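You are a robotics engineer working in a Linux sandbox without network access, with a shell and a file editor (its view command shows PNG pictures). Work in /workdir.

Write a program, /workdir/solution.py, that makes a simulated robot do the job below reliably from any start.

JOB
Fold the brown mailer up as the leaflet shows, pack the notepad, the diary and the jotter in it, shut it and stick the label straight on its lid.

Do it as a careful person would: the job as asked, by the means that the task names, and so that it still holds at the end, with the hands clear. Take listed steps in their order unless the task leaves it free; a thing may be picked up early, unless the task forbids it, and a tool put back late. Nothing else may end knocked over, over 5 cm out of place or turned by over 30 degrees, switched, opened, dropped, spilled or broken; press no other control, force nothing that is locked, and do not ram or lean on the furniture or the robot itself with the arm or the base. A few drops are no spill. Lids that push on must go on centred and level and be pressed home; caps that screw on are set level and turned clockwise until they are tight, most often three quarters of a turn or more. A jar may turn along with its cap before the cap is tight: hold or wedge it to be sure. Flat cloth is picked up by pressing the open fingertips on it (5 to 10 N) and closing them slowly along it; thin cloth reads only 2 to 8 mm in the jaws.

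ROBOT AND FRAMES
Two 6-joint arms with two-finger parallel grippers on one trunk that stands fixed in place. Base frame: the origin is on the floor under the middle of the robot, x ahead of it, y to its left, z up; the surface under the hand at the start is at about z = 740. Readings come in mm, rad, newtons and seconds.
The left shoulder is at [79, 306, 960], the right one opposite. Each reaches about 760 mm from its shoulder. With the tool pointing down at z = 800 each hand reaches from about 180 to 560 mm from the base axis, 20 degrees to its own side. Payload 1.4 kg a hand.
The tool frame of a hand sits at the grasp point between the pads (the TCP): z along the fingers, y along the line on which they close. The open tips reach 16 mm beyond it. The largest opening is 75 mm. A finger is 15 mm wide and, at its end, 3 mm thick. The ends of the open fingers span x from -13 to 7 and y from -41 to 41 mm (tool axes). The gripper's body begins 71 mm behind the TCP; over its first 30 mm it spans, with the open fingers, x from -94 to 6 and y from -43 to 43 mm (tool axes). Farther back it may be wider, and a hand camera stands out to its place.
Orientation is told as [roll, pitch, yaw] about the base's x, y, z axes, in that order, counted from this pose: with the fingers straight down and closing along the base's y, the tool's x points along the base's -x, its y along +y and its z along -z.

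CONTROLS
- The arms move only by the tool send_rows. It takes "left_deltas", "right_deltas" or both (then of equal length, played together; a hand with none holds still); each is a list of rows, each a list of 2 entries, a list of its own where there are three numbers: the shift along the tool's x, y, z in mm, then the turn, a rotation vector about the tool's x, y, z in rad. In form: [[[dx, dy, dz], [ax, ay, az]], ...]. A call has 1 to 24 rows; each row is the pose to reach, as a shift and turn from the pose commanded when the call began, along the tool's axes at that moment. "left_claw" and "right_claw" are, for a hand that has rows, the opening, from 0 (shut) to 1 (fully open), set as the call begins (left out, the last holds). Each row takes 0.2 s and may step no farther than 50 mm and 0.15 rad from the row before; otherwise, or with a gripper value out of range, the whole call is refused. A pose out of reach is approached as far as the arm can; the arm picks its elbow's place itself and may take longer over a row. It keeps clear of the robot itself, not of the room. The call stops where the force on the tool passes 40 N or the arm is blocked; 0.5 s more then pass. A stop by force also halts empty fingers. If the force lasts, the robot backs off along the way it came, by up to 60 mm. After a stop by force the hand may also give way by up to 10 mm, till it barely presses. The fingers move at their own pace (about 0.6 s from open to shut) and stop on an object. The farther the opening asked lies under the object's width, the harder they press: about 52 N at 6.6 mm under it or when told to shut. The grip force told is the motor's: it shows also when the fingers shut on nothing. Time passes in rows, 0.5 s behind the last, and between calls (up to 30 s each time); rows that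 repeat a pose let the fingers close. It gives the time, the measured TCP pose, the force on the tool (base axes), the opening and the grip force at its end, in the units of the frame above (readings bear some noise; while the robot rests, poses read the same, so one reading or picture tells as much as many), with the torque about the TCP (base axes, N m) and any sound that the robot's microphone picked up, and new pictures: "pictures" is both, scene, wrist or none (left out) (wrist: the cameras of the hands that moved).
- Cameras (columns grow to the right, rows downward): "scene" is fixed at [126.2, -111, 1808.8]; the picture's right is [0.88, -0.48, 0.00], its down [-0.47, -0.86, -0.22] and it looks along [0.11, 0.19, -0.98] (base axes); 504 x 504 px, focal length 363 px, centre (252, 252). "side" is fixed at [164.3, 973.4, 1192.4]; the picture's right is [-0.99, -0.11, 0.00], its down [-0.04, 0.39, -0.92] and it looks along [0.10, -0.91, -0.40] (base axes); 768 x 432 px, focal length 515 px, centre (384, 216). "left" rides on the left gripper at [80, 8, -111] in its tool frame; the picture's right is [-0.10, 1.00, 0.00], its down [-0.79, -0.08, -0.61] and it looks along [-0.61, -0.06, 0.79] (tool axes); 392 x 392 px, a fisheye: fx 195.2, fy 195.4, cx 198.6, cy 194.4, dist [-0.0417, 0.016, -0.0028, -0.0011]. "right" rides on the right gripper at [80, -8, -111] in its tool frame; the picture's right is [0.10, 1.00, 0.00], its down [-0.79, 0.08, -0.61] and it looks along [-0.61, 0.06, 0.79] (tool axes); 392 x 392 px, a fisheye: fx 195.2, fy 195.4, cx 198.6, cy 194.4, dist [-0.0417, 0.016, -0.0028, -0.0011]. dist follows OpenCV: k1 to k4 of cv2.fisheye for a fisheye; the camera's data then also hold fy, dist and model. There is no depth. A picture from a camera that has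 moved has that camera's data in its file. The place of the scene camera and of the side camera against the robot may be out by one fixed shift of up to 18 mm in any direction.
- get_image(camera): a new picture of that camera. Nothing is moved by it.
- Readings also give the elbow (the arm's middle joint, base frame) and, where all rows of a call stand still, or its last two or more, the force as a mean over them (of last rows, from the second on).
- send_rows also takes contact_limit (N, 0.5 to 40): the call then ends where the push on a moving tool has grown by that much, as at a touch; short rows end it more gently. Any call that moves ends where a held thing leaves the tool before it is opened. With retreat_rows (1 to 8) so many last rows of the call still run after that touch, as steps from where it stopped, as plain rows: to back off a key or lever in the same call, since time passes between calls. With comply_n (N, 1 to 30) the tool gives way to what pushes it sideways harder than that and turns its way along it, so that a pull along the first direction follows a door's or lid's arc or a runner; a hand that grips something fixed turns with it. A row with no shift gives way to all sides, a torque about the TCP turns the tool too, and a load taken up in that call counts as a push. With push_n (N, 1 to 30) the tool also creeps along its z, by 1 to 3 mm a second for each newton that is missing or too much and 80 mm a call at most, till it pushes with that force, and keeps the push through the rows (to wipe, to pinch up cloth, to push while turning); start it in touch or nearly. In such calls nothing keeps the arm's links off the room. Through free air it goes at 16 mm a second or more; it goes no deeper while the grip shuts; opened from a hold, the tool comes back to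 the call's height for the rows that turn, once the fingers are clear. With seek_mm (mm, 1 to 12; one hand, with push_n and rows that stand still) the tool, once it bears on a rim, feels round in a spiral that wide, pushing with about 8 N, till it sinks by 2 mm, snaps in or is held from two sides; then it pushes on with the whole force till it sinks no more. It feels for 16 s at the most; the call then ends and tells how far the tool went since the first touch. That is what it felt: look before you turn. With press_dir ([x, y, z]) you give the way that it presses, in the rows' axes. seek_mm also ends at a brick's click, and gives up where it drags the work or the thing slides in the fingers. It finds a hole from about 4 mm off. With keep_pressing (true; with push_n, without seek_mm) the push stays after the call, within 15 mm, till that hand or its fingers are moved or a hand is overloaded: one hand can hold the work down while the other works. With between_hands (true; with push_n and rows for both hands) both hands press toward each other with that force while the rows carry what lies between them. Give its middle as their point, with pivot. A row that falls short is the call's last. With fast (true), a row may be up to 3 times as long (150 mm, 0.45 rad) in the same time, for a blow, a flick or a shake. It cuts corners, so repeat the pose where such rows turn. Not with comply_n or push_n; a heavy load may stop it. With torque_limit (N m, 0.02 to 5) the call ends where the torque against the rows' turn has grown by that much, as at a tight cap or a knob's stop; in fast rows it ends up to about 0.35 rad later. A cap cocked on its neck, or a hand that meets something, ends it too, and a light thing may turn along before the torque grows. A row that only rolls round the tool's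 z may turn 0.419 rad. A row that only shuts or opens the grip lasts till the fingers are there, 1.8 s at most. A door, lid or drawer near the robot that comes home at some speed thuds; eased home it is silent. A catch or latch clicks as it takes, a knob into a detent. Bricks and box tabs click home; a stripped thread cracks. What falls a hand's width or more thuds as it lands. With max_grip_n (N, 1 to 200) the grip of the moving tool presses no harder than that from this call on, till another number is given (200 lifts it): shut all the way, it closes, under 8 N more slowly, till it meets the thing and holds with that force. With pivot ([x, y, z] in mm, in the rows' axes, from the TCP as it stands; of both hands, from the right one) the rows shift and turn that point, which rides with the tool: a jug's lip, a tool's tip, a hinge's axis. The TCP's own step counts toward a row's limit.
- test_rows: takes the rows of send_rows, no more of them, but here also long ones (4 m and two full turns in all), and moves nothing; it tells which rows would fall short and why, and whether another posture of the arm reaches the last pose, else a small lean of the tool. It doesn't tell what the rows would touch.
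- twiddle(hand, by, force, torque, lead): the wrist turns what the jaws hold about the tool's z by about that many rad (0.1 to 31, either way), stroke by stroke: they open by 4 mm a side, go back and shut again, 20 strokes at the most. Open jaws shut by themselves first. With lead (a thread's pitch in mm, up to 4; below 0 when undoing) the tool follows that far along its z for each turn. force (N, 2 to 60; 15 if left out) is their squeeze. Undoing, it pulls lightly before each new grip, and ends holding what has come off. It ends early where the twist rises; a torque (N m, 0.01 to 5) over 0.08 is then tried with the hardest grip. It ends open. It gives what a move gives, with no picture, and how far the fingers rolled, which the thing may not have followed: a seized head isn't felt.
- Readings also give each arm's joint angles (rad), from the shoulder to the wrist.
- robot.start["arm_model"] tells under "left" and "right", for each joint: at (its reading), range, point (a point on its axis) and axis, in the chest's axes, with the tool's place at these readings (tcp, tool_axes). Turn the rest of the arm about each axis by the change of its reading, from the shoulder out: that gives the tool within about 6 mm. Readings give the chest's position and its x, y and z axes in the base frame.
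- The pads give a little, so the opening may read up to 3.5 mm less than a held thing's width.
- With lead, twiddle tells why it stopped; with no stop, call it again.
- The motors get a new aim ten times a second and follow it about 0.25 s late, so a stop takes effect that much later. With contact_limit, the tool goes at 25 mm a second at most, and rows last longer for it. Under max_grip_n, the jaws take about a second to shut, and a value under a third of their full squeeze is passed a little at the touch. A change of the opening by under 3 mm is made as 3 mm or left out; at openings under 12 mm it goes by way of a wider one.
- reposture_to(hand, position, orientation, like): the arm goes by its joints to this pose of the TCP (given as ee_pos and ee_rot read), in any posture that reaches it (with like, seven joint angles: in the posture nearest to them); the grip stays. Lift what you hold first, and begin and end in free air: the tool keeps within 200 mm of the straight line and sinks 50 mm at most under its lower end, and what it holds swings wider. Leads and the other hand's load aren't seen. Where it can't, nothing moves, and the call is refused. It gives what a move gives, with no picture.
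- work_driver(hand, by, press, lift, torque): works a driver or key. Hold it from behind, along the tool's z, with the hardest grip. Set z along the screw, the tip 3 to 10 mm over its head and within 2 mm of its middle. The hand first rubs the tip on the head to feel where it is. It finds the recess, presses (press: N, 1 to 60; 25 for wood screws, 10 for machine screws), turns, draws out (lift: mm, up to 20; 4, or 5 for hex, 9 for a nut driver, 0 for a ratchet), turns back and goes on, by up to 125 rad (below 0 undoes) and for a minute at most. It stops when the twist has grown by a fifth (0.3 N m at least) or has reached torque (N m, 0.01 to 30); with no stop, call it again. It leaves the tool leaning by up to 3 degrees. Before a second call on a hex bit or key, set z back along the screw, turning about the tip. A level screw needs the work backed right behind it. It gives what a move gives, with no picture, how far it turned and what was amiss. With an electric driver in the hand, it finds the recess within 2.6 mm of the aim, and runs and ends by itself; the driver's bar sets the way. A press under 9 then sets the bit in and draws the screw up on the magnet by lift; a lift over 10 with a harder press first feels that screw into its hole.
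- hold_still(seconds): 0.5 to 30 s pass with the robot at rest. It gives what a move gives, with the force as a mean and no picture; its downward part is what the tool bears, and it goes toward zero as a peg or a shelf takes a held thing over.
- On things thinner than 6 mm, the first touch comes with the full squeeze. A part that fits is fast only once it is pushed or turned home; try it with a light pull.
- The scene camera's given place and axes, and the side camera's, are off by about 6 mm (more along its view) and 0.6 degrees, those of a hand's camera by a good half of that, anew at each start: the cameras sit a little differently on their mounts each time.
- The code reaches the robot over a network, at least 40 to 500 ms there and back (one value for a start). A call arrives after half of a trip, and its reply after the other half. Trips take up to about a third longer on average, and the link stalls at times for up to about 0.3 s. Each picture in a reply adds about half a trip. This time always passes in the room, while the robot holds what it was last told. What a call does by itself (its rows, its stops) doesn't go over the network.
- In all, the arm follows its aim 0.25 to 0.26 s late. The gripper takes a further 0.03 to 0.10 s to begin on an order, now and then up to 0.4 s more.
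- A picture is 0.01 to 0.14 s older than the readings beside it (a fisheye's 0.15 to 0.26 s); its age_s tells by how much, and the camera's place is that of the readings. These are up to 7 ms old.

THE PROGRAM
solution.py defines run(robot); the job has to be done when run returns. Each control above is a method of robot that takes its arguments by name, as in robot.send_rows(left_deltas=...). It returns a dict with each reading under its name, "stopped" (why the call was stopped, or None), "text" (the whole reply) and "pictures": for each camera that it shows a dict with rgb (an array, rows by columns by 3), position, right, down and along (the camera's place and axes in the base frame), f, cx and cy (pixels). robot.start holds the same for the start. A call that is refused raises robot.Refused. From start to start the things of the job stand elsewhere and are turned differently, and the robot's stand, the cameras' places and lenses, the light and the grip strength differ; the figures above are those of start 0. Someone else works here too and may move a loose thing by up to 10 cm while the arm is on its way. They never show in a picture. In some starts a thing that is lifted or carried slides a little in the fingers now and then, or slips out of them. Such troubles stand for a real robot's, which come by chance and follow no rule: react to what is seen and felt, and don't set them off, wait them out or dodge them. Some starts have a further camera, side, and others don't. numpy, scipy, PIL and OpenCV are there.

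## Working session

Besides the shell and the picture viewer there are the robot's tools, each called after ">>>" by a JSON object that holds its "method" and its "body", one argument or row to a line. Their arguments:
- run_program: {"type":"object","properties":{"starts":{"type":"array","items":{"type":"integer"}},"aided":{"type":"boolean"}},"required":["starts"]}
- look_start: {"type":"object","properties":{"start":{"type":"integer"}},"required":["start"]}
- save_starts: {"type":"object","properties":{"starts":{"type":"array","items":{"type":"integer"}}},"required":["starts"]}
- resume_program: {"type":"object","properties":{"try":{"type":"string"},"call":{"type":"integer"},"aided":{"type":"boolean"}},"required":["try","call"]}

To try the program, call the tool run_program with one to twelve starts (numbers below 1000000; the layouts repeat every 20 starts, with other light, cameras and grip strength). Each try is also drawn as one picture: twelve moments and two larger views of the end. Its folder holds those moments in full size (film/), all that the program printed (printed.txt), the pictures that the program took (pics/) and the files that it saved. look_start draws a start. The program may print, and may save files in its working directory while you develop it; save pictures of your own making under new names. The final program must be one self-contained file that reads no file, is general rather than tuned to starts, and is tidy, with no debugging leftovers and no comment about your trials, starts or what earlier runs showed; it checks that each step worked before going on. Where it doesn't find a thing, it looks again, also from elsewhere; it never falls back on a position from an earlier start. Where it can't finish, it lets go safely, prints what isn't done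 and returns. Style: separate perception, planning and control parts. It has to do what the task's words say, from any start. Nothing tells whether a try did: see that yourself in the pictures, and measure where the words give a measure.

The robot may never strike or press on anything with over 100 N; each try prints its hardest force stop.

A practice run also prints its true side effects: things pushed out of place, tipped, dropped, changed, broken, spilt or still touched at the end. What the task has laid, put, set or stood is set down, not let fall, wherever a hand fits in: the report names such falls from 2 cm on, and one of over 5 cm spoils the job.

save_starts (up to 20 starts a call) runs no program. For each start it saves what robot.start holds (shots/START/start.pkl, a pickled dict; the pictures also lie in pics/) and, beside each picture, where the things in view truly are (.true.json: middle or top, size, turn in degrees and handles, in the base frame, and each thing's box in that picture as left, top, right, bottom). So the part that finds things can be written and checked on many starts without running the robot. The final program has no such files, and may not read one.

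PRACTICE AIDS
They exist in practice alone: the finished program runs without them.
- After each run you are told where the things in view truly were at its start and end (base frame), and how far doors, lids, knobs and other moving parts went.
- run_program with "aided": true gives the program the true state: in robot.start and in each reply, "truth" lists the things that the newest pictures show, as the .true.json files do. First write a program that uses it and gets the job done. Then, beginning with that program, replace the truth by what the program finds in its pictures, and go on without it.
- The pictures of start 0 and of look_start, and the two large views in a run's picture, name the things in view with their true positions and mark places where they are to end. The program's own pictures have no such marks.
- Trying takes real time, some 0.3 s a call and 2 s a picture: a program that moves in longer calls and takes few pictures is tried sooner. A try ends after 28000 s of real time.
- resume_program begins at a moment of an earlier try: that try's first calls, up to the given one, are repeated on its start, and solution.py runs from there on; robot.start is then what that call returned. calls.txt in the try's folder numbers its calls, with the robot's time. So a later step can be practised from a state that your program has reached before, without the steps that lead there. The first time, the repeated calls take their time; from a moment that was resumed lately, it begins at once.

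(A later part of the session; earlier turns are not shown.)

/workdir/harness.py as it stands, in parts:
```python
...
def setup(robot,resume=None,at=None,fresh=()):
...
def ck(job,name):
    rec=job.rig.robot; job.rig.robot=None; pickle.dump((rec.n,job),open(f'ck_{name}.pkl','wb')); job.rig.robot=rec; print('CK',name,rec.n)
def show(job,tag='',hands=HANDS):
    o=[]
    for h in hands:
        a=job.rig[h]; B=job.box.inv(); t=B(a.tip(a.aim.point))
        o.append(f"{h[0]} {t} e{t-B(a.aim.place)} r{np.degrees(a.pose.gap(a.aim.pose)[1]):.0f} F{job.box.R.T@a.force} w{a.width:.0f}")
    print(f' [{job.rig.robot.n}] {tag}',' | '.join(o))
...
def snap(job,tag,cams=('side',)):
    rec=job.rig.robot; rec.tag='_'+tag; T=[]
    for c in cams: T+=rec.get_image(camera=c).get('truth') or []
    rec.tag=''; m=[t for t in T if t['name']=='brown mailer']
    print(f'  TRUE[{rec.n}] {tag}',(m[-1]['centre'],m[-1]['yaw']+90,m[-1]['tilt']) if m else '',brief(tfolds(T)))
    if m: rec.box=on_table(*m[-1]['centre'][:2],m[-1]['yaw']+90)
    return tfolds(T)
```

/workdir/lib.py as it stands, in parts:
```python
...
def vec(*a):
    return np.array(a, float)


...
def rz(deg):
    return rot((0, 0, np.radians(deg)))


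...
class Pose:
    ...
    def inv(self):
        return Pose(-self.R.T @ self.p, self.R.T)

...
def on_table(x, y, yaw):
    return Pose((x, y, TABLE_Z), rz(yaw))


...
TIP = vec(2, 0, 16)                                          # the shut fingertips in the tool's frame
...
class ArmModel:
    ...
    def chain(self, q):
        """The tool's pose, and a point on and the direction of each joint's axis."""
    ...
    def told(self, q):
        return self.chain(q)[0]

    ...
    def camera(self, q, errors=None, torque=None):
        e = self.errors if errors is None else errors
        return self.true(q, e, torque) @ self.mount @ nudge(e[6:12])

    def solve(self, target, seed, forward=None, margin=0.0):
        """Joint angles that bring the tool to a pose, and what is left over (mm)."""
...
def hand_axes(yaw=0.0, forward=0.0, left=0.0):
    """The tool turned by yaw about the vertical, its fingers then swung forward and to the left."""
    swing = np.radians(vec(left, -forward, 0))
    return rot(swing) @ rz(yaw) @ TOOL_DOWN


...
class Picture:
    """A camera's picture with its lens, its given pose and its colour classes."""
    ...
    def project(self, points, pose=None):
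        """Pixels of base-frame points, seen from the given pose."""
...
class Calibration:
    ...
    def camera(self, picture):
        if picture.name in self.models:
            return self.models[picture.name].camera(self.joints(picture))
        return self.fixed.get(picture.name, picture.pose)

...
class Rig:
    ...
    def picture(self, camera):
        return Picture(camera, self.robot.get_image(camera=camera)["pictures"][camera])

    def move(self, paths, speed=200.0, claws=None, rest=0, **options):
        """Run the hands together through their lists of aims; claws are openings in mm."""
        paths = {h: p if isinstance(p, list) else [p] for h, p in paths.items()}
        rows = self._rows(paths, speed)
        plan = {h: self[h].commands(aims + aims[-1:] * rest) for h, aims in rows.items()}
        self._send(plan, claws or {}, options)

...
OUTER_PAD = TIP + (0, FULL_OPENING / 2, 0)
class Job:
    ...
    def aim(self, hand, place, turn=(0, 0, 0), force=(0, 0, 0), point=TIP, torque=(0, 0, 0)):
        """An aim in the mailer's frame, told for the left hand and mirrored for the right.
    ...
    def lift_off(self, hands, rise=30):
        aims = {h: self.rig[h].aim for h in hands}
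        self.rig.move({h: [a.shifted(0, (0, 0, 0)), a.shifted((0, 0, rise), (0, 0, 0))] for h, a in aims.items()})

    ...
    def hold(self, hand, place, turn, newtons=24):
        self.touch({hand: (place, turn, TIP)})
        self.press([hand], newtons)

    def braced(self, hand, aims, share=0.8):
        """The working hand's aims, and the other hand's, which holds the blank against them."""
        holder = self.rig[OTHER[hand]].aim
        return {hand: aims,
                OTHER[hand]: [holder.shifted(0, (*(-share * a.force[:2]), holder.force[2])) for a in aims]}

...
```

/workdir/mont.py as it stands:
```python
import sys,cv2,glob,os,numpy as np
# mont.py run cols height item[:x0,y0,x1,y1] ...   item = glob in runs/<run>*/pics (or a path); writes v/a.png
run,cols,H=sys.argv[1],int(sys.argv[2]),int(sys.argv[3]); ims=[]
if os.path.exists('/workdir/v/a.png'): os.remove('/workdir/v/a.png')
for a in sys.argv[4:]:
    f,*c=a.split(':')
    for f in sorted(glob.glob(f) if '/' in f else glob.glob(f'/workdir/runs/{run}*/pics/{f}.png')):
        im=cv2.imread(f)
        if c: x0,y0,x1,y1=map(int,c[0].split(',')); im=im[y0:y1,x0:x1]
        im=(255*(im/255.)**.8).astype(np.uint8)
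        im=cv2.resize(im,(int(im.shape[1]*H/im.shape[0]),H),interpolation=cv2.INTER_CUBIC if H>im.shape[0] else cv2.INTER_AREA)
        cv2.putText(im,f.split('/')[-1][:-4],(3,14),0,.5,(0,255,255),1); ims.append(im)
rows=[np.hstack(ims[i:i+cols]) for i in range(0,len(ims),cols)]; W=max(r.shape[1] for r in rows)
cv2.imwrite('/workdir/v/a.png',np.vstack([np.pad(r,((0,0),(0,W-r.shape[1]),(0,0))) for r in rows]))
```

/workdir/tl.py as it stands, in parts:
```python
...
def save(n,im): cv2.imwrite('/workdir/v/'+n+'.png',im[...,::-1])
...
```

>>> {"method": "resume_program", "body": {
  "try": "runs/025_start15",
  "call": 46,
  "aided": true
}}

```text
start 15: the program ran to its end; ended at 70 s after 6 calls; force stops 0; side effects: order box is still touched; picture: runs/026_start15/film.png
truly, at the start (base frame, mm): brown mailer middle [322.0, -11.0, 741.0], turned -82.0 degrees; notepad middle [342.0, 322.0, 748.0], turned -13.0 degrees; brown mailer inside top [326.0, -10.0, 743.0], turned -82.0 degrees; diary middle [472.0, 390.0, 748.0], turned 6.0 degrees; jotter middle [472.0, 270.0, 748.0], turned -127.0 degrees; label middle [506.0, -268.0, 815.0], turned -88.0 degrees; brown mailer front wall middle [235.0, -23.0, 741.0], turned to 0.0 degrees (shut 90.0, open 0.0); brown mailer left inner wall middle [295.0, 189.0, 741.0], turned to 0.0 degrees (shut 90.0, open 0.0); brown mailer right front ear middle [254.0, -153.0, 741.0], turned to -0.0 degrees (shut 90.0, open 0.0); brown mailer right outer wall middle [341.0, -147.0, 741.0], turned to 0.0 degrees (shut 90.0, open 0.0); brown mailer left wall top middle [299.0, 157.0, 741.0], turned to 0.0 degrees (shut 90.0, open 0.0); brown mailer left back ear middle [390.0, 131.0, 741.0], turned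 to 0.0 degrees (shut 90.0, open 0.0); brown mailer left front ear middle [219.0, 107.0, 741.0], turned to -0.0 degrees (shut 90.0, open 0.0); brown mailer back wall middle [410.0, 1.0, 741.0], turned to -0.0 degrees (shut 90.0, open 0.0); brown mailer left outer wall middle [304.0, 125.0, 741.0], turned to 0.0 degrees (shut 90.0, open 0.0); brown mailer right wall top middle [345.0, -179.0, 741.0], turned to 0.0 degrees (shut 90.0, open 0.0)
truly, at the end (base frame, mm): brown mailer middle [340.0, -4.0, 741.0], turned -85.0 degrees; notepad middle [342.0, 322.0, 748.0], turned -13.0 degrees; brown mailer inside top [344.0, -3.0, 743.0], turned -85.0 degrees; diary middle [472.0, 390.0, 748.0], turned 6.0 degrees; jotter middle [472.0, 270.0, 748.0], turned -127.0 degrees; label middle [506.0, -268.0, 815.0], turned -88.0 degrees; brown mailer front wall middle [253.0, -11.0, 743.0], turned to 2.7 degrees (shut 90.0, open 0.0); brown mailer left front ear middle [243.0, 120.0, 743.0], turned to 0.0 degrees (shut 90.0, open 0.0); brown mailer left outer wall middle [329.0, 133.0, 742.0], turned to 0.0 degrees (shut 90.0, open 0.0); brown mailer right back ear middle [437.0, -128.0, 742.0], turned to 0.0 degrees (shut 90.0, open 0.0); label feeder middle [544.0, -267.0, 777.0], turned -88.0 degrees; brown mailer left wall top middle [327.0, 166.0, 742.0], turned to 0.0 degrees (shut 90.0, open 0.0); brown mailer right inner wall middle [356.0, -205.0, 742.0], turned to -0.0 degrees (shut 90.0, open 0.0); brown mailer right wall top middle [353.0, -173.0, 742.0], turned to -0.0 degrees (shut 90.0, open 0.0); brown mailer right lid wing middle [525.0, -108.0, 742.0], turned to 0.0 degrees (shut 90.0, open 0.0); brown mailer back wall middle [428.0, 3.0, 742.0], turned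 to -0.0 degrees (shut 90.0, open 0.0)
truly, parts that move: brown mailer front wall turns from 90 (shut) to 0 (open) degrees: 0 at the start, 0 to 2.7 on the way, 2.7 at the end; brown mailer left inner wall turns from 90 (shut) to 0 (open) degrees: 0 at the start, 0 to 0 on the way, 0 at the end; brown mailer right front ear turns from 90 (shut) to 0 (open) degrees: -0 at the start, -0 to -0 on the way, 0 at the end; brown mailer right outer wall turns from 90 (shut) to 0 (open) degrees: 0 at the start, 0 to 0 on the way, 0 at the end; brown mailer left wall top turns from 90 (shut) to 0 (open) degrees: 0 at the start, 0 to 0 on the way, 0 at the end; brown mailer left back ear turns from 90 (shut) to 0 (open) degrees: 0 at the start, 0 to 0 on the way, 0 at the end; brown mailer left front ear turns from 90 (shut) to 0 (open) degrees: -0 at the start, -0 to -0 on the way, 0 at the end; brown mailer back wall turns from 90 (shut) to 0 (open) degrees: -0 at the start, -0 to -0 on the way, -0 at the end
```

```bash
cd /workdir; cat runs/026_start15/log.txt
```

```text
resumed at 46 off 0.4
 [47] even l [-50.9  51.9   2. ] e[-2.3  0.5 -1.8] r0 F[ 1.9 -0.1 22.5] w68
11.4
 [48] up l [-42.7  48.5  -3.7] e[ 5.8 -3.  -7.5] r2 F[-1.8  2.5 17.3] w49
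0.0 [-1.3 -0.9 -0.6] [0.0, -0.39, -0.06]
  TRUE[49] t ([341.0, -4.0, 741.0], 4.0, 0) front=3
  TRUE[52] open ([340.0, -4.0, 741.0], 5.0, 0) front=3
```

```bash
cd /workdir
cat > solution.py <<'E'
import sys
sys.path.insert(0,'/workdir')
from harness import *
@guard
def run(robot):
    job,rec=setup(robot,('021','wing')); rig=job.rig
    A=job.aim; here=job.here; L,R='left','right'; Z=vec(0,0,1)
    T=(0,0,60); H=(-60,30,10); P=OUTER_PAD
    rig.move({L:A(L,(185,165,40),T,point=P),R:A(R,(-35,-30,50),H)},claws={L:75})
    job.hold(R,(-35,-30,3),H,22)
    rig.move({L:[A(L,(185,160,6),T,point=P),A(L,(185,135,5),T,point=P)]},speed=50,rest=1); show(job,'under',[L]); snap(job,'u',(L,))
    ck(job,'under')
    for v,f in ((115,(0,-3,1)),(98,(0,-4,1.5)),(80,(0,-4,1.5))):
        rig.move(job.braced(L,[A(L,(185,v,5),T,f,P)]),speed=30,rest=1); show(job,'in'); snap(job,'u',(L,))
    ck(job,'in')
    def at(b,r,v):
        t=np.radians(b); rad=vec(np.cos(t),0,np.sin(t)); tg=vec(-np.sin(t),0,np.cos(t))
        a=A(L,vec(59,v,1.5)+r*rad-2*tg,T,(250+b*1.5)/r*tg,P)
        a.R=a.R@rz(ROLL*b); return a
    ROLL=-.55
    print(job.box.R.T@at(90,100,80).R)
    for leg in ([(10,126,80),(20,126,78)],[(30,120,75),(45,116,75)],[(60,116,75),(75,110,75)],[(85,90,75),(90,50,75)]):
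        rig.move(job.braced(L,[at(*a) for a in leg]),speed=50,rest=1); show(job,str(leg[-1])); snap(job,'b',(L,'side'))
    ck(job,'b90')
E
python3 - <<'E'
from lib import *
np.set_printoptions(precision=2,suppress=True)
print(hand_axes(0,0,-60)); print(hand_axes(0,0,-60)@rz(-50)); print(hand_axes(0,0,-60)@rz(50))
E
```

```text
[[-1.    0.    0.  ]
 [ 0.    0.5  -0.87]
 [ 0.   -0.87 -0.5 ]]
[[-0.64 -0.77  0.  ]
 [-0.38  0.32 -0.87]
 [ 0.66 -0.56 -0.5 ]]
[[-0.64  0.77  0.  ]
 [ 0.38  0.32 -0.87]
 [-0.66 -0.56 -0.5 ]]
```

```bash
cd /workdir; sed -i 's/ROLL=-.55/ROLL=.55/' solution.py
```

```text
(no output)
```

>>> {"method": "resume_program", "body": {
  "try": "runs/021_start15",
  "call": 52,
  "aided": true
}}

```text
start 15: the program ran to its end; ended at 98 s after 24 calls; force stops 0; side effects: order box is still touched; order box lid is still touched; order box flap is still touched; order box left dust is still touched; picture: runs/027_start15/film.png
truly, at the start (base frame, mm): brown mailer middle [322.0, -11.0, 741.0], turned -82.0 degrees; notepad middle [342.0, 322.0, 748.0], turned -13.0 degrees; brown mailer inside top [326.0, -10.0, 743.0], turned -82.0 degrees; diary middle [472.0, 390.0, 748.0], turned 6.0 degrees; jotter middle [472.0, 270.0, 748.0], turned -127.0 degrees; label middle [506.0, -268.0, 815.0], turned -88.0 degrees; brown mailer front wall middle [235.0, -23.0, 741.0], turned to 0.0 degrees (shut 90.0, open 0.0); brown mailer left inner wall middle [295.0, 189.0, 741.0], turned to 0.0 degrees (shut 90.0, open 0.0); brown mailer right front ear middle [254.0, -153.0, 741.0], turned to -0.0 degrees (shut 90.0, open 0.0); brown mailer right outer wall middle [341.0, -147.0, 741.0], turned to 0.0 degrees (shut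 90.0, open 0.0); brown mailer left wall top middle [299.0, 157.0, 741.0], turned to 0.0 degrees (shut 90.0, open 0.0); brown mailer left back ear middle [390.0, 131.0, 741.0], turned to 0.0 degrees (shut 90.0, open 0.0); brown mailer left front ear middle [219.0, 107.0, 741.0], turned to -0.0 degrees (shut 90.0, open 0.0); brown mailer back wall middle [410.0, 1.0, 741.0], turned to -0.0 degrees (shut 90.0, open 0.0); brown mailer left outer wall middle [304.0, 125.0, 741.0], turned to 0.0 degrees (shut 90.0, open 0.0); brown mailer right wall top middle [345.0, -179.0, 741.0], turned to 0.0 degrees (shut 90.0, open 0.0)
truly, at the end (base frame, mm): brown mailer middle [343.0, -3.0, 741.0], turned -87.0 degrees; notepad middle [342.0, 322.0, 748.0], turned -13.0 degrees; brown mailer inside top [347.0, -3.0, 743.0], turned -87.0 degrees; diary middle [472.0, 390.0, 748.0], turned 6.0 degrees; jotter middle [472.0, 270.0, 748.0], turned -127.0 degrees; label middle [506.0, -268.0, 815.0], turned -88.0 degrees; brown mailer left lid wing middle [415.0, 117.0, 836.0], turned to 24.6 degrees (shut 90.0, open 0.0); brown mailer front wall middle [256.0, -8.0, 742.0], turned to 1.4 degrees (shut 90.0, open 0.0); brown mailer lid middle [431.0, 2.0, 837.0], turned to 60.3 degrees (shut 90.0, open 0.0); brown mailer tuck flap middle [413.0, 1.0, 918.0], turned to -3.3 degrees (shut 90.0, open 0.0); brown mailer left back ear middle [415.0, 132.0, 760.0], turned to 0.0 degrees (shut 90.0, open 0.0); brown mailer left front ear middle [249.0, 122.0, 742.0], turned to 0.1 degrees (shut 90.0, open 0.0); brown mailer back wall middle [423.0, 1.0, 761.0], turned to 43.3 degrees (shut 90.0, open 0.0); brown mailer left outer wall middle [335.0, 134.0, 742.0], turned to 0.4 degrees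 (shut 90.0, open 0.0); brown mailer left wall top middle [334.0, 166.0, 742.0], turned to -0.0 degrees (shut 90.0, open 0.0); brown mailer right front ear middle [264.0, -139.0, 742.0], turned to 0.0 degrees (shut 90.0, open 0.0)
truly, parts that move: brown mailer front wall turns from 90 (shut) to 0 (open) degrees: 0 at the start, 0 to 2 on the way, 1.4 at the end; brown mailer left inner wall turns from 90 (shut) to 0 (open) degrees: 0 at the start, 0 to 0 on the way, 0 at the end; brown mailer right front ear turns from 90 (shut) to 0 (open) degrees: -0 at the start, -0 to -0 on the way, 0 at the end; brown mailer right outer wall turns from 90 (shut) to 0 (open) degrees: 0 at the start, 0 to 0 on the way, 0 at the end; brown mailer left wall top turns from 90 (shut) to 0 (open) degrees: 0 at the start, 0 to 0 on the way, -0 at the end; brown mailer left back ear turns from 90 (shut) to 0 (open) degrees: 0 at the start, 0 to 0 on the way, 0 at the end; brown mailer left front ear turns from 90 (shut) to 0 (open) degrees: -0 at the start, -0 to 0.1 on the way, 0.1 at the end; brown mailer back wall turns from 90 (shut) to 0 (open) degrees: -0 at the start, -0 to 71.8 on the way, 43.3 at the end
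```

```bash
cd /workdir; cat runs/027_start15/log.txt; python3 mont.py 027 4 260 'p*_u_left' 'p*_side:130,20,560,400'
```

```text
resumed at 52 off 0.2
 [57] under l [184.9 137.4   4.7] e[-0.1  2.4 -0.3] r0 F[ 6.4  1.5 -1.5] w75
  TRUE[58] u ([344.0, -3.0, 741.0], 4.0, 0) Lw=14
CK under 58
 [59] in l [180.8 108.    5.9] e[-4.2 -7.   0.9] r1 F[-0.4  1.8 -1.4] w75 | r [-38.1  28.7   1.8] e[-2.3 -1.3 -1.7] r0 F[ 0.5 -2.5 19.3] w0
  TRUE[60] u ([344.0, -3.0, 741.0], 4.0, 0) back=1 Lw=22
 [61] in l [181.5  89.5   8.8] e[-3.5 -8.5  3.8] r1 F[ 2.4  2.6 -1.9] w75 | r [-38.6  29.1   1.8] e[-2.8 -0.8 -1.8] r0 F[-0.1 -3.3 17.9] w0
  TRUE[62] u ([344.0, -3.0, 741.0], 4.0, 0) back=4 Lw=25 lid=1
 [63] in l [182.8  72.4   9.4] e[-2.2 -7.6  4.4] r2 F[-5.5  2.  -1.3] w75 | r [-38.9  29.5   1.8] e[-3.1 -0.5 -1.7] r1 F[ 0.4 -3.6 18.8] w0
  TRUE[64] u ([343.0, -3.0, 741.0], 3.0, 0) back=6 Lw=25 lid=3
CK in 64
[[-0.6  0.8  0. ]
 [ 0.4  0.3 -0.9]
 [-0.7 -0.6 -0.5]]
 [65] (20, 126, 78) l [175.5  78.8  38. ] e[-2.6  0.8 -4.7] r1 F[ 5.9  1.7 -4. ] w75 | r [-38.4  27.9   2.1] e[-2.7 -2.1 -1.4] r1 F[ 0.4  0.1 19.7] w0
  TRUE[67] b ([343.0, -3.0, 743.0], 3.0, 1) back=14 front=1 Lw=25 lid=7
 [68] (45, 116, 75) l [148.5  79.4  81.2] e[ 6.   4.4 -0.9] r1 F[ 6.6  1.3 -1.5] w75 | r [-37.2  26.7   2.3] e[-1.4 -3.3 -1.3] r0 F[-1.6 -1.7 18.4] w0
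  TRUE[70] b ([343.0, -3.0, 743.0], 3.0, 2) back=37 front=2 Lw=20 lid=8
 [71] (75, 110, 75) l [ 89.1  75.7 107.9] e[-0.3  0.7  0.7] r0 F[ 6.5  0.4 -0.1] w75 | r [-36.4  27.3   1.7] e[-0.6 -2.6 -1.8] r0 F[-1.9 -1.4 19. ] w0
  TRUE[73] b ([343.0, -3.0, 741.0], 3.0, 0) back=72 front=1 Lw=16 lid=8
 [74] (90, 50, 75) l [87.  69.3 81.6] e[26.  -5.7 30.1] r8 F[ 5.7  6.6 12.2] w75 | r [-35.6  27.8   2.2] e[ 0.1 -2.2 -1.4] r0 F[-4.9 -0.8 18.1] w0
  TRUE[76] b ([343.0, -3.0, 741.0], 3.0, 0) back=43 front=1 Lw=25 lid=60 tuck=-3
CK b90 76
```

View /workdir/v/a.png

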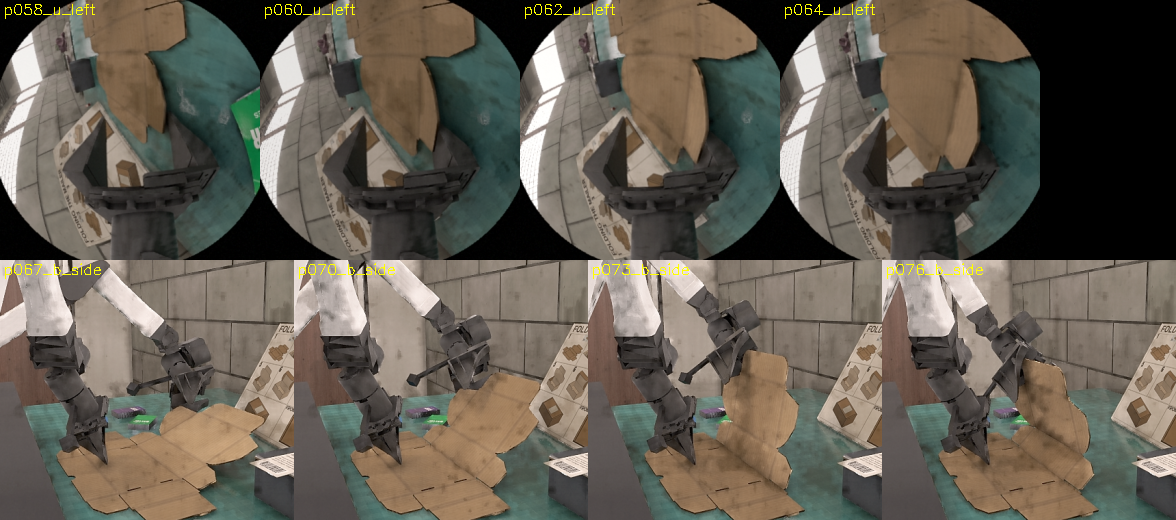

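```bash
cd /workdir
cat > solution.py <<'E'
import sys
sys.path.insert(0,'/workdir')
from harness import *
@guard
def run(robot):
    job,rec=setup(robot,('017','drag')); rig=job.rig
    A=job.aim; L,R='left','right'
    out=[]
    for w,a,b in ((75,((0,20,60),(0,0,0)),((0,190,150),(-90,0,35))),(75,((0,20,60),(-90,0,0)),((0,220,150),(-90,0,35))),(0,((0,20,60),(-90,0,0)),((0,220,150),(-90,0,35))),(0,((0,20,60),(-135,0,0)),((0,220,150),(-90,0,35)))):
        rig.move({L:A(L,*a),R:A(R,(-20,b[0][1],60),(90,0,20)) if 0 else A(R,(0,b[0][1],70),(-90,0,30))},claws={L:w,R:75},rest=2)
        for c in (R,'side',L):
            p=rig.picture(c); out.append((c,p.rgb,p.focal,p.centre,p.dist,job.calibration.camera(p),rig[L].pose,rig[L].width,rig[L].q,rec.last['pictures'][c]))
    pickle.dump(out,open('hand.pkl','wb'))
E
```

```text
(no output)
```

>>> {"method": "resume_program", "body": {
  "try": "runs/017_start15",
  "call": 39,
  "aided": true
}}

```text
start 15: the program ran to its end; ended at 63 s after 16 calls; force stops 0; side effects: none; picture: runs/028_start15/film.png
truly, at the start (base frame, mm): brown mailer middle [322.0, -11.0, 741.0], turned -82.0 degrees; notepad middle [342.0, 322.0, 748.0], turned -13.0 degrees; brown mailer inside top [326.0, -10.0, 743.0], turned -82.0 degrees; diary middle [472.0, 390.0, 748.0], turned 6.0 degrees; jotter middle [472.0, 270.0, 748.0], turned -127.0 degrees; label middle [506.0, -268.0, 815.0], turned -88.0 degrees; brown mailer front wall middle [235.0, -23.0, 741.0], turned to 0.0 degrees (shut 90.0, open 0.0); brown mailer left inner wall middle [295.0, 189.0, 741.0], turned to 0.0 degrees (shut 90.0, open 0.0); brown mailer right front ear middle [254.0, -153.0, 741.0], turned to -0.0 degrees (shut 90.0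, open 0.0); brown mailer right outer wall middle [341.0, -147.0, 741.0], turned to 0.0 degrees (shut 90.0, open 0.0); brown mailer left wall top middle [299.0, 157.0, 741.0], turned to 0.0 degrees (shut 90.0, open 0.0); brown mailer left back ear middle [390.0, 131.0, 741.0], turned to 0.0 degrees (shut 90.0, open 0.0); brown mailer left front ear middle [219.0, 107.0, 741.0], turned to -0.0 degrees (shut 90.0, open 0.0); brown mailer back wall middle [410.0, 1.0, 741.0], turned to -0.0 degrees (shut 90.0, open 0.0); brown mailer left outer wall middle [304.0, 125.0, 741.0], turned to 0.0 degrees (shut 90.0, open 0.0); brown mailer right wall top middle [345.0, -179.0, 741.0], turned to 0.0 degrees (shut 90.0, open 0.0)
truly, at the end (base frame, mm): brown mailer middle [344.0, -3.0, 741.0], turned -86.0 degrees; notepad middle [342.0, 322.0, 748.0], turned -13.0 degrees; brown mailer inside top [348.0, -3.0, 743.0], turned -86.0 degrees; diary middle [472.0, 390.0, 748.0], turned 6.0 degrees; jotter middle [472.0, 270.0, 748.0], turned -127.0 degrees; label middle [506.0, -268.0, 815.0], turned -88.0 degrees; brown mailer right inner wall middle [359.0, -204.0, 742.0], turned to -0.0 degrees (shut 90.0, open 0.0); brown mailer right wall top middle [356.0, -173.0, 742.0], turned to -0.0 degrees (shut 90.0, open 0.0); brown mailer front wall middle [256.0, -10.0, 742.0], turned to 0.1 degrees (shut 90.0, open 0.0); brown mailer back wall middle [432.0, 3.0, 741.0], turned to 0.0 degrees (shut 90.0, open 0.0); brown mailer right outer wall middle [354.0, -140.0, 742.0], turned to 0.0 degrees (shut 90.0, open 0.0); brown mailer left outer wall middle [334.0, 134.0, 742.0], turned to 0.0 degrees (shut 90.0, open 0.0); brown mailer right back ear middle [440.0, -128.0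, 742.0], turned to 0.0 degrees (shut 90.0, open 0.0); brown mailer right front ear middle [267.0, -140.0, 742.0], turned to 0.0 degrees (shut 90.0, open 0.0); brown mailer left front ear middle [248.0, 121.0, 742.0], turned to 0.0 degrees (shut 90.0, open 0.0); brown mailer left back ear middle [421.0, 134.0, 742.0], turned to 0.0 degrees (shut 90.0, open 0.0)
truly, parts that move: brown mailer front wall turns from 90 (shut) to 0 (open) degrees: 0 at the start, 0 to 0.1 on the way, 0.1 at the end; brown mailer left inner wall turns from 90 (shut) to 0 (open) degrees: 0 at the start, 0 to 0 on the way, 0 at the end; brown mailer right front ear turns from 90 (shut) to 0 (open) degrees: -0 at the start, -0 to -0 on the way, 0 at the end; brown mailer right outer wall turns from 90 (shut) to 0 (open) degrees: 0 at the start, 0 to 0 on the way, 0 at the end; brown mailer left wall top turns from 90 (shut) to 0 (open) degrees: 0 at the start, 0 to 0 on the way, 0 at the end; brown mailer left back ear turns from 90 (shut) to 0 (open) degrees: 0 at the start, 0 to 0 on the way, 0 at the end; brown mailer left front ear turns from 90 (shut) to 0 (open) degrees: -0 at the start, -0 to -0 on the way, 0 at the end; brown mailer back wall turns from 90 (shut) to 0 (open) degrees: -0 at the start, -0 to -0 on the way, 0 at the end
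```

```bash
cd /workdir; cat runs/028_start15/log.txt; python3 mont.py 028 4 330 'p*_right' 'p*_side:130,0,560,400'
```

```text
resumed at 39 off 0.9
```

View /workdir/v/a.png

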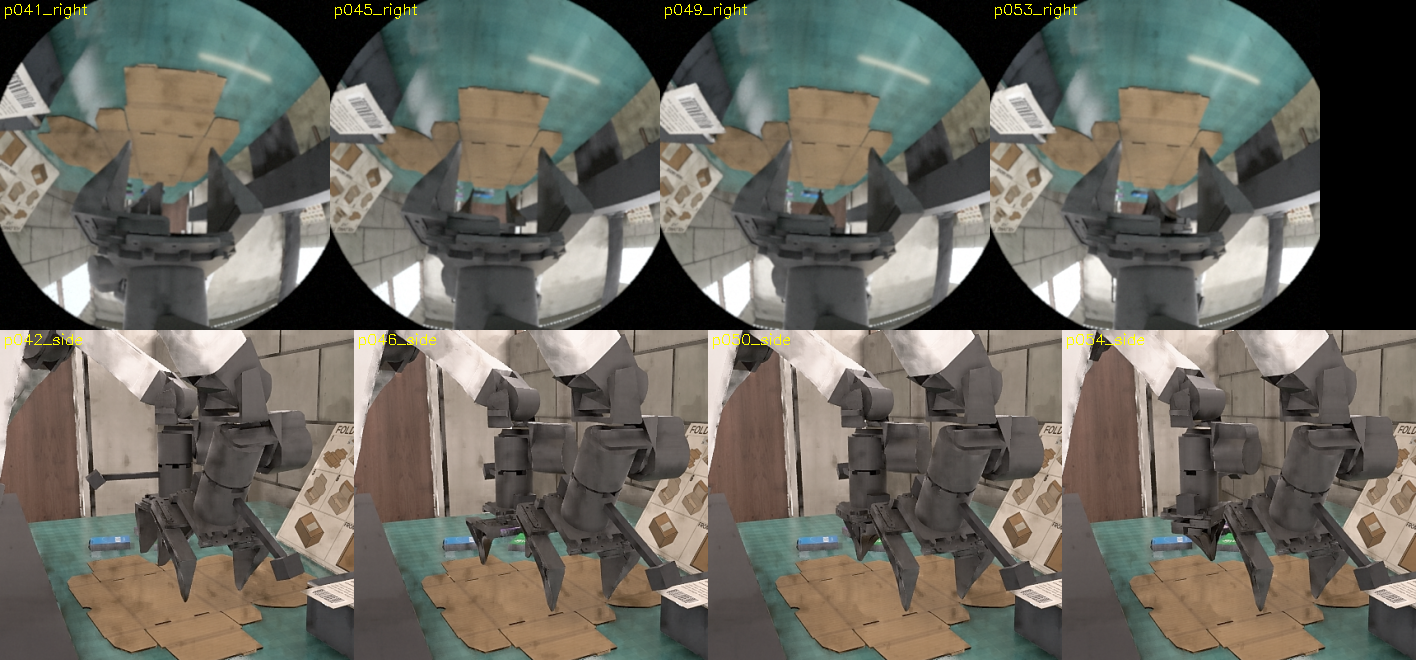

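```bash
cd /workdir; cat > solution.py <<'E'
import sys
sys.path.insert(0,'/workdir')
from harness import *
@guard
def run(robot):
    job,rec=setup(robot,('017','drag')); rig=job.rig
    A=job.aim; L,R='left','right'
    out=[]; print(job.calibration.fixed['side'].p)
    rig.move({L:A(L,(0,400,150))})
    for w,yaw in ((75,0),(75,-90),(0,-90),(0,0)):
        rig.move({R:A(R,(0,330,170),(yaw,0,0))},claws={R:w},rest=2)
        p=rig.picture('side'); out.append((rec.last['pictures']['side'],job.calibration.camera(p),rig[R].pose,rig[R].width,rig[R].q,rig[R].model))
    pickle.dump(out,open('hand.pkl','wb'))
E
cat > t10.py <<'E'
import pickle,glob,cv2,sys
from lib import *
import tl
D=pickle.load(open(glob.glob('runs/029*/hand.pkl')[0],'rb')); ims=[]
for i,(pd,cam,pose,w,q,m) in enumerate(D):
    p=Picture('side',pd); k=2.5
    a=np.arange(-150,110,1/k) if i in(0,3) else np.arange(-90,90,1/k); z=np.arange(-300,30,1/k)
    Z,Aa=np.meshgrid(z,a,indexing='ij')
    P=np.stack([Aa,0*Aa-w/2,Z],-1) if i in(0,3) else np.stack([0*Aa,Aa,Z],-1)
    px=p.project(pose(P),cam).astype(np.float32); im=cv2.remap(p.rgb,px[...,0],px[...,1],cv2.INTER_CUBIC); im=(255*(im/255.)**.6).astype(np.uint8)
    for v in range(-300,120,20):
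        r=int((v-z[0])*k); c=int((v-a[0])*k)
        if 0<=r<len(z): im[r,::4]=(255,255,0); cv2.putText(im,str(v),(0,r),0,.35,(255,0,0),1)
        if 0<=c<len(a): im[::4,c]=(255,255,0); cv2.putText(im,str(v),(c-8,len(z)-4),0,.35,(255,0,0),1)
    ims.append(im); print(pose.inv()(cam.p).round(), pose.inv()(m.chain(q)[1][3:]+pose.p-m.told(q).p).round())
tl.save('a',np.hstack(ims[:3]))
E
```

```text
(no output)
```

>>> {"method": "resume_program", "body": {
  "try": "runs/017_start15",
  "call": 39
}}

```text
start 15: the program ran to its end; ended at 63 s after 9 calls; force stops 0; side effects: none; picture: runs/029_start15/film.png
truly, at the start (base frame, mm): brown mailer middle [322.0, -11.0, 741.0], turned -82.0 degrees; notepad middle [342.0, 322.0, 748.0], turned -13.0 degrees; brown mailer inside top [326.0, -10.0, 743.0], turned -82.0 degrees; diary middle [472.0, 390.0, 748.0], turned 6.0 degrees; jotter middle [472.0, 270.0, 748.0], turned -127.0 degrees; label middle [506.0, -268.0, 815.0], turned -88.0 degrees; brown mailer front wall middle [235.0, -23.0, 741.0], turned to 0.0 degrees (shut 90.0, open 0.0); brown mailer left inner wall middle [295.0, 189.0, 741.0], turned to 0.0 degrees (shut 90.0, open 0.0); brown mailer right front ear middle [254.0, -153.0, 741.0], turned to -0.0 degrees (shut 90.0, open 0.0); brown mailer right outer wall middle [341.0, -147.0, 741.0], turned to 0.0 degrees (shut 90.0, open 0.0); brown mailer left wall top middle [299.0, 157.0, 741.0], turned to 0.0 degrees (shut 90.0, open 0.0); brown mailer left back ear middle [390.0, 131.0, 741.0], turned to 0.0 degrees (shut 90.0, open 0.0); brown mailer left front ear middle [219.0, 107.0, 741.0], turned to -0.0 degrees (shut 90.0, open 0.0); brown mailer back wall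 middle [410.0, 1.0, 741.0], turned to -0.0 degrees (shut 90.0, open 0.0); brown mailer left outer wall middle [304.0, 125.0, 741.0], turned to 0.0 degrees (shut 90.0, open 0.0); brown mailer right wall top middle [345.0, -179.0, 741.0], turned to 0.0 degrees (shut 90.0, open 0.0)
truly, at the end (base frame, mm): brown mailer middle [344.0, -3.0, 741.0], turned -86.0 degrees; notepad middle [342.0, 322.0, 748.0], turned -13.0 degrees; brown mailer inside top [348.0, -3.0, 743.0], turned -86.0 degrees; diary middle [472.0, 390.0, 748.0], turned 6.0 degrees; jotter middle [472.0, 270.0, 748.0], turned -127.0 degrees; label middle [506.0, -268.0, 815.0], turned -88.0 degrees; brown mailer right inner wall middle [359.0, -204.0, 742.0], turned to -0.0 degrees (shut 90.0, open 0.0); label feeder middle [544.0, -267.0, 777.0], turned -88.0 degrees; brown mailer right wall top middle [356.0, -173.0, 742.0], turned to -0.0 degrees (shut 90.0, open 0.0); brown mailer left inner wall middle [329.0, 198.0, 742.0], turned to 0.0 degrees (shut 90.0, open 0.0); brown mailer right outer wall middle [354.0, -140.0, 742.0], turned to 0.0 degrees (shut 90.0, open 0.0); brown mailer left wall top middle [332.0, 166.0, 742.0], turned to 0.0 degrees (shut 90.0, open 0.0); brown mailer right back ear middle [440.0, -128.0, 742.0], turned to 0.0 degrees (shut 90.0, open 0.0); brown mailer right front ear middle [267.0, -140.0, 742.0], turned to 0.0 degrees (shut 90.0, open 0.0); brown mailer left outer wall middle [334.0, 134.0, 742.0], turned to 0.0 degrees (shut 90.0, open 0.0); brown mailer left back ear middle [421.0, 134.0, 742.0], turned to 0.0 degrees (shut 90.0, open 0.0)
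truly, parts that move: brown mailer front wall turns from 90 (shut) to 0 (open) degrees: 0 at the start, 0 to 0.1 on the way, 0.1 at the end; brown mailer left inner wall turns from 90 (shut) to 0 (open) degrees: 0 at the start, 0 to 0 on the way, 0 at the end; brown mailer right front ear turns from 90 (shut) to 0 (open) degrees: -0 at the start, -0 to -0 on the way, 0 at the end; brown mailer right outer wall turns from 90 (shut) to 0 (open) degrees: 0 at the start, 0 to 0 on the way, 0 at the end; brown mailer left wall top turns from 90 (shut) to 0 (open) degrees: 0 at the start, 0 to 0 on the way, 0 at the end; brown mailer left back ear turns from 90 (shut) to 0 (open) degrees: 0 at the start, 0 to 0 on the way, 0 at the end; brown mailer left front ear turns from 90 (shut) to 0 (open) degrees: -0 at the start, -0 to -0 on the way, 0 at the end; brown mailer back wall turns from 90 (shut) to 0 (open) degrees: -0 at the start, -0 to -0 on the way, 0 at the end
```

```bash
cd /workdir; cat runs/029_start15/log.txt; python3 t10.py
```

```text
resumed at 39 off 0.9
[ 124.  -726.4 1042.3]
[ 280. -375. -119.] [[ -63.    2. -236.]
 [ -96.   -3. -159.]
 [ -54.    2. -127.]]
[ 378.  280. -116.] [[ -48.  -19. -238.]
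 [ -47.  -52. -162.]
 [ -47.  -10. -130.]]
[ 375.  284. -116.] [[ -47.  -19. -239.]
 [ -46.  -52. -162.]
 [ -47.  -10. -130.]]
[ 284. -373. -115.] [[ -63.    2. -236.]
 [ -96.   -3. -159.]
 [ -54.    2. -127.]]
```

View /workdir/v/a.png

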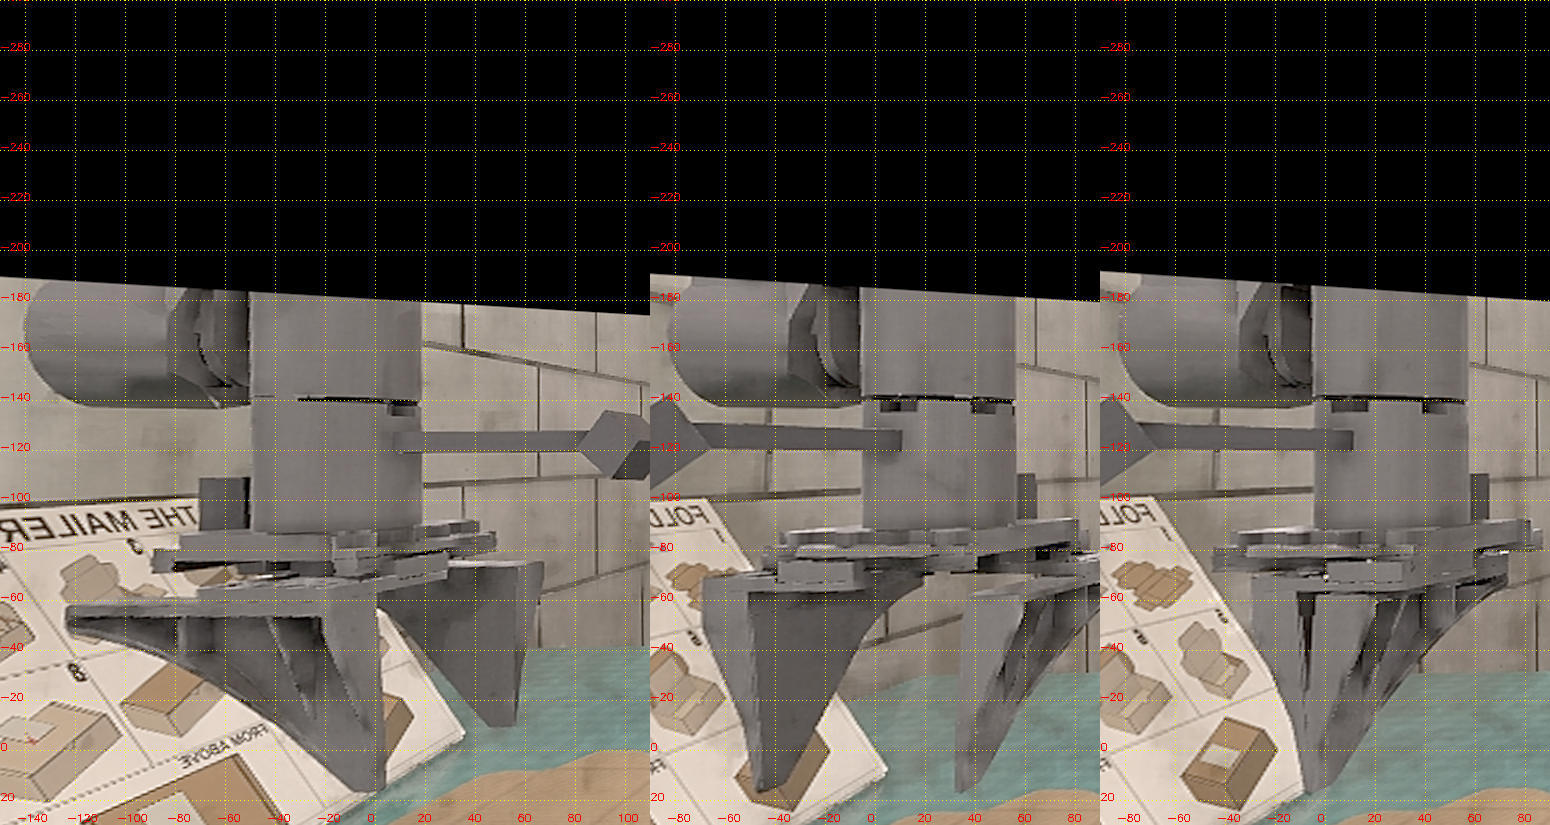

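```bash
cd /workdir
cat > ik.py <<'E'
import pickle,glob
from lib import *
np.set_printoptions(precision=0,suppress=True,linewidth=200)
n,job=pickle.load(open(glob.glob('/workdir/runs/017*/ck_drag.pkl')[0],'rb'))
def path(h,aims,q=None,show=True):
    m=job.rig[h].model; q=job.rig[h].q if q is None else q; out=[]
    for tag,a in aims:
        q,miss=m.solve(a.pose,q,m.true,0.02); mar=np.degrees(np.minimum(q-m.low,m.high-q)).min(); out.append((miss,mar))
        if show: print(tag,'miss %.1f'%miss,np.degrees(q),'wrist',m.chain(q)[1][3])
    return out
if __name__=='__main__':
    m=job.rig['left'].model; print(np.degrees(m.low),np.degrees(m.high))
    for bx in (345,400):
        job.box=on_table(bx,0,0)
        def at(u0,b,r,roll,T=(0,0,60)):
            t=np.radians(b); a=job.aim('left',vec(u0,84,1.5)+r*vec(np.cos(t),0,np.sin(t)),T); a.R=a.R@rz(roll); return b,a
        path('left',[at(-59,b,234,b) for b in (0,30,60,80,100)])
        path('left',[at(59,b,112,b) for b in (0,45,90,120,140,165)])
E
python3 ik.py
```

```text
[-148.  -88.    2.  -88.    2. -118.] [173. 118. 175.  88. 178. 118.]
0 miss 0.0 [ 6. 75. 58. 38. 29. 13.] wrist [552. 246. 902.]
30 miss 0.0 [  8.  50.  75.  43.  30. -13.] wrist [ 513.  235. 1039.]
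60 miss 0.0 [ 12.  20. 100.  42.  31. -37.] wrist [ 405.  228. 1139.]
80 miss 0.0 [ 16.  -2. 118.  40.  32. -49.] wrist [ 308.  229. 1169.]
100 miss 0.0 [ 24. -26. 137.  35.  36. -58.] wrist [ 202.  237. 1165.]
0 miss 0.0 [ 6. 74. 60. 36. 29. 13.] wrist [548. 246. 902.]
45 miss 0.0 [  9.  50.  82.  34.  30. -27.] wrist [ 498.  231. 1009.]
90 miss 0.0 [ 13.  24. 116.  20.  31. -65.] wrist [ 381.  226. 1052.]
120 miss 0.0 [ 16.  13. 139.   4.  32. -89.] wrist [ 297.  232. 1030.]
140 miss 0.0 [  18.   14.  152.  -12.   33. -107.] wrist [253. 238. 994.]
165 miss 50.2 [  19.   30.  160.  -37.   34. -117.] wrist [218. 247. 936.]
0 miss 16.1 [ 6. 90. 26. 55. 29. 13.] wrist [588. 248. 905.]
30 miss 0.0 [  7.  66.  44.  59.  30. -15.] wrist [ 568.  235. 1039.]
60 miss 0.0 [ 10.  32.  82.  51.  30. -39.] wrist [ 462.  228. 1139.]
80 miss 0.0 [ 13.  10. 105.  45.  31. -54.] wrist [ 366.  227. 1171.]
100 miss 0.0 [ 19. -12. 127.  37.  34. -65.] wrist [ 262.  231. 1168.]
0 miss 12.5 [ 6. 90. 26. 55. 29. 13.] wrist [588. 248. 905.]
45 miss 0.0 [  8.  63.  56.  48.  30. -29.] wrist [ 554.  231. 1010.]
90 miss 0.0 [ 11.  34. 100.  29.  31. -68.] wrist [ 438.  225. 1053.]
120 miss 0.0 [ 13.  22. 125.  13.  31. -94.] wrist [ 356.  229. 1031.]
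140 miss 0.0 [  14.   22.  138.   -1.   32. -112.] wrist [312. 235. 996.]
165 miss 73.0 [  15.   32.  147.  -20.   32. -117.] wrist [277. 243. 940.]
```

```bash
cd /workdir; cat > solution.py <<'E'
import sys
sys.path.insert(0,'/workdir')
from harness import *
@guard
def run(robot):
    job,rec=setup(robot,('021','wing')); rig=job.rig
    A=job.aim; here=job.here; L,R='left','right'; Z=vec(0,0,1)
    T=(0,0,60); P=OUTER_PAD
    H=(-90,15,10)
    rig.move({L:A(L,(175,165,40),T,point=P),R:A(R,(-85,-45,50),H)},claws={L:75})
    job.hold(R,(-85,-45,3),H,20)
    rig.move({L:[A(L,(175,160,6),T,point=P),A(L,(175,135,5),T,point=P)]},speed=50)
    rig.move(job.braced(L,[A(L,(175,v,5),T,f,P) for v,f in ((115,(0,-1.5,1)),(98,(0,-2,1.5)),(84,(0,-2,1.5)))]),speed=30,rest=1); show(job,'in'); snap(job,'u',(L,))
    def at(u0,b,r,M,w,down=0,roll=None):
        t=np.radians(b); rad=vec(np.cos(t),0,np.sin(t)); tg=vec(-np.sin(t),0,np.cos(t))
        a=A(L,vec(u0,84,1.5)+r*rad-1.5*tg,T,M/r*tg-down*rad,TIP+(0,w/2,0))
        a.R=a.R@rz(b if roll is None else roll); return a
    for leg in ((4,10,20,30),(40,50,60),(70,80,90)):
        rig.move(job.braced(L,[at(-59,b,234,400,75) for b in leg]),speed=90,rest=1); show(job,str(leg[-1])); snap(job,'a',(L,'side'))
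    rig.move(job.braced(L,[at(-59,b,234,M,75) for b,M in ((75,250),(60,100),(45,0),(30,-80),(15,-150),(3,-150))]),speed=120,rest=1); show(job,'down'); snap(job,'a',(L,'side'))
    job.lift_off([R],70); snap(job,'free',(L,'side')); ck(job,'A')
E
```

```text
(no output)
```

>>> {"method": "resume_program", "body": {
  "try": "runs/021_start15",
  "call": 52,
  "aided": true
}}

```text
start 15: the program ran to its end; ended at 103 s after 22 calls; force stops 0; side effects: order box left dust is still touched; picture: runs/030_start15/film.png
truly, at the start (base frame, mm): brown mailer middle [322.0, -11.0, 741.0], turned -82.0 degrees; notepad middle [342.0, 322.0, 748.0], turned -13.0 degrees; brown mailer inside top [326.0, -10.0, 743.0], turned -82.0 degrees; diary middle [472.0, 390.0, 748.0], turned 6.0 degrees; jotter middle [472.0, 270.0, 748.0], turned -127.0 degrees; label middle [506.0, -268.0, 815.0], turned -88.0 degrees; brown mailer front wall middle [235.0, -23.0, 741.0], turned to 0.0 degrees (shut 90.0, open 0.0); brown mailer left inner wall middle [295.0, 189.0, 741.0], turned to 0.0 degrees (shut 90.0, open 0.0); brown mailer right front ear middle [254.0, -153.0, 741.0], turned to -0.0 degrees (shut 90.0, open 0.0); brown mailer right outer wall middle [341.0, -147.0, 741.0], turned to 0.0 degrees (shut 90.0, open 0.0); brown mailer left wall top middle [299.0, 157.0, 741.0], turned to 0.0 degrees (shut 90.0, open 0.0); brown mailer left back ear middle [390.0, 131.0, 741.0], turned to 0.0 degrees (shut 90.0, open 0.0); brown mailer left front ear middle [219.0, 107.0, 741.0], turned to -0.0 degrees (shut 90.0, open 0.0); brown mailer back wall middle [410.0, 1.0, 741.0], turned to -0.0 degrees (shut 90.0, open 0.0); brown mailer left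 outer wall middle [304.0, 125.0, 741.0], turned to 0.0 degrees (shut 90.0, open 0.0); brown mailer right wall top middle [345.0, -179.0, 741.0], turned to 0.0 degrees (shut 90.0, open 0.0)
truly, at the end (base frame, mm): brown mailer middle [344.0, -3.0, 749.0], turned -86.0 degrees; notepad middle [342.0, 322.0, 748.0], turned -13.0 degrees; brown mailer inside top [347.0, -3.0, 751.0], turned -86.0 degrees; diary middle [472.0, 390.0, 748.0], turned 6.0 degrees; jotter middle [472.0, 270.0, 748.0], turned -127.0 degrees; label middle [506.0, -268.0, 815.0], turned -88.0 degrees; brown mailer left lid wing middle [509.0, 127.0, 771.0], turned to 16.9 degrees (shut 90.0, open 0.0); brown mailer lid middle [517.0, 10.0, 762.0], turned to -0.1 degrees (shut 90.0, open 0.0); brown mailer front wall middle [258.0, -10.0, 754.0], turned to 26.0 degrees (shut 90.0, open 0.0); brown mailer left back ear middle [420.0, 134.0, 759.0], turned to 0.0 degrees (shut 90.0, open 0.0); brown mailer left front ear middle [249.0, 121.0, 757.0], turned to 0.1 degrees (shut 90.0, open 0.0); brown mailer tuck flap middle [599.0, 16.0, 768.0], turned to 0.1 degrees (shut 90.0, open 0.0); brown mailer back wall middle [431.0, 3.0, 756.0], turned to -0.8 degrees (shut 90.0, open 0.0); brown mailer left outer wall middle [333.0, 134.0, 752.0], turned to 0.8 degrees (shut 90.0, open 0.0); brown mailer left wall top middle [331.0, 166.0, 753.0], turned to -0.0 degrees (shut 90.0, open 0.0); brown mailer right front ear middle [269.0, -140.0, 751.0], turned to 0.0 degrees (shut 90.0, open 0.0)
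truly, parts that move: brown mailer front wall turns from 90 (shut) to 0 (open) degrees: 0 at the start, 0 to 82.6 on the way, 26 at the end; brown mailer left inner wall turns from 90 (shut) to 0 (open) degrees: 0 at the start, 0 to 0 on the way, -0 at the end; brown mailer right front ear turns from 90 (shut) to 0 (open) degrees: -0 at the start, -0 to -0 on the way, 0 at the end; brown mailer right outer wall turns from 90 (shut) to 0 (open) degrees: 0 at the start, 0 to 0 on the way, 0 at the end; brown mailer left wall top turns from 90 (shut) to 0 (open) degrees: 0 at the start, 0 to 0 on the way, -0 at the end; brown mailer left back ear turns from 90 (shut) to 0 (open) degrees: 0 at the start, 0 to 0 on the way, 0 at the end; brown mailer left front ear turns from 90 (shut) to 0 (open) degrees: -0 at the start, -0 to 0.1 on the way, 0.1 at the end; brown mailer back wall turns from 90 (shut) to 0 (open) degrees: -0 at the start, -1.2 to 7.2 on the way, -0.8 at the end
```

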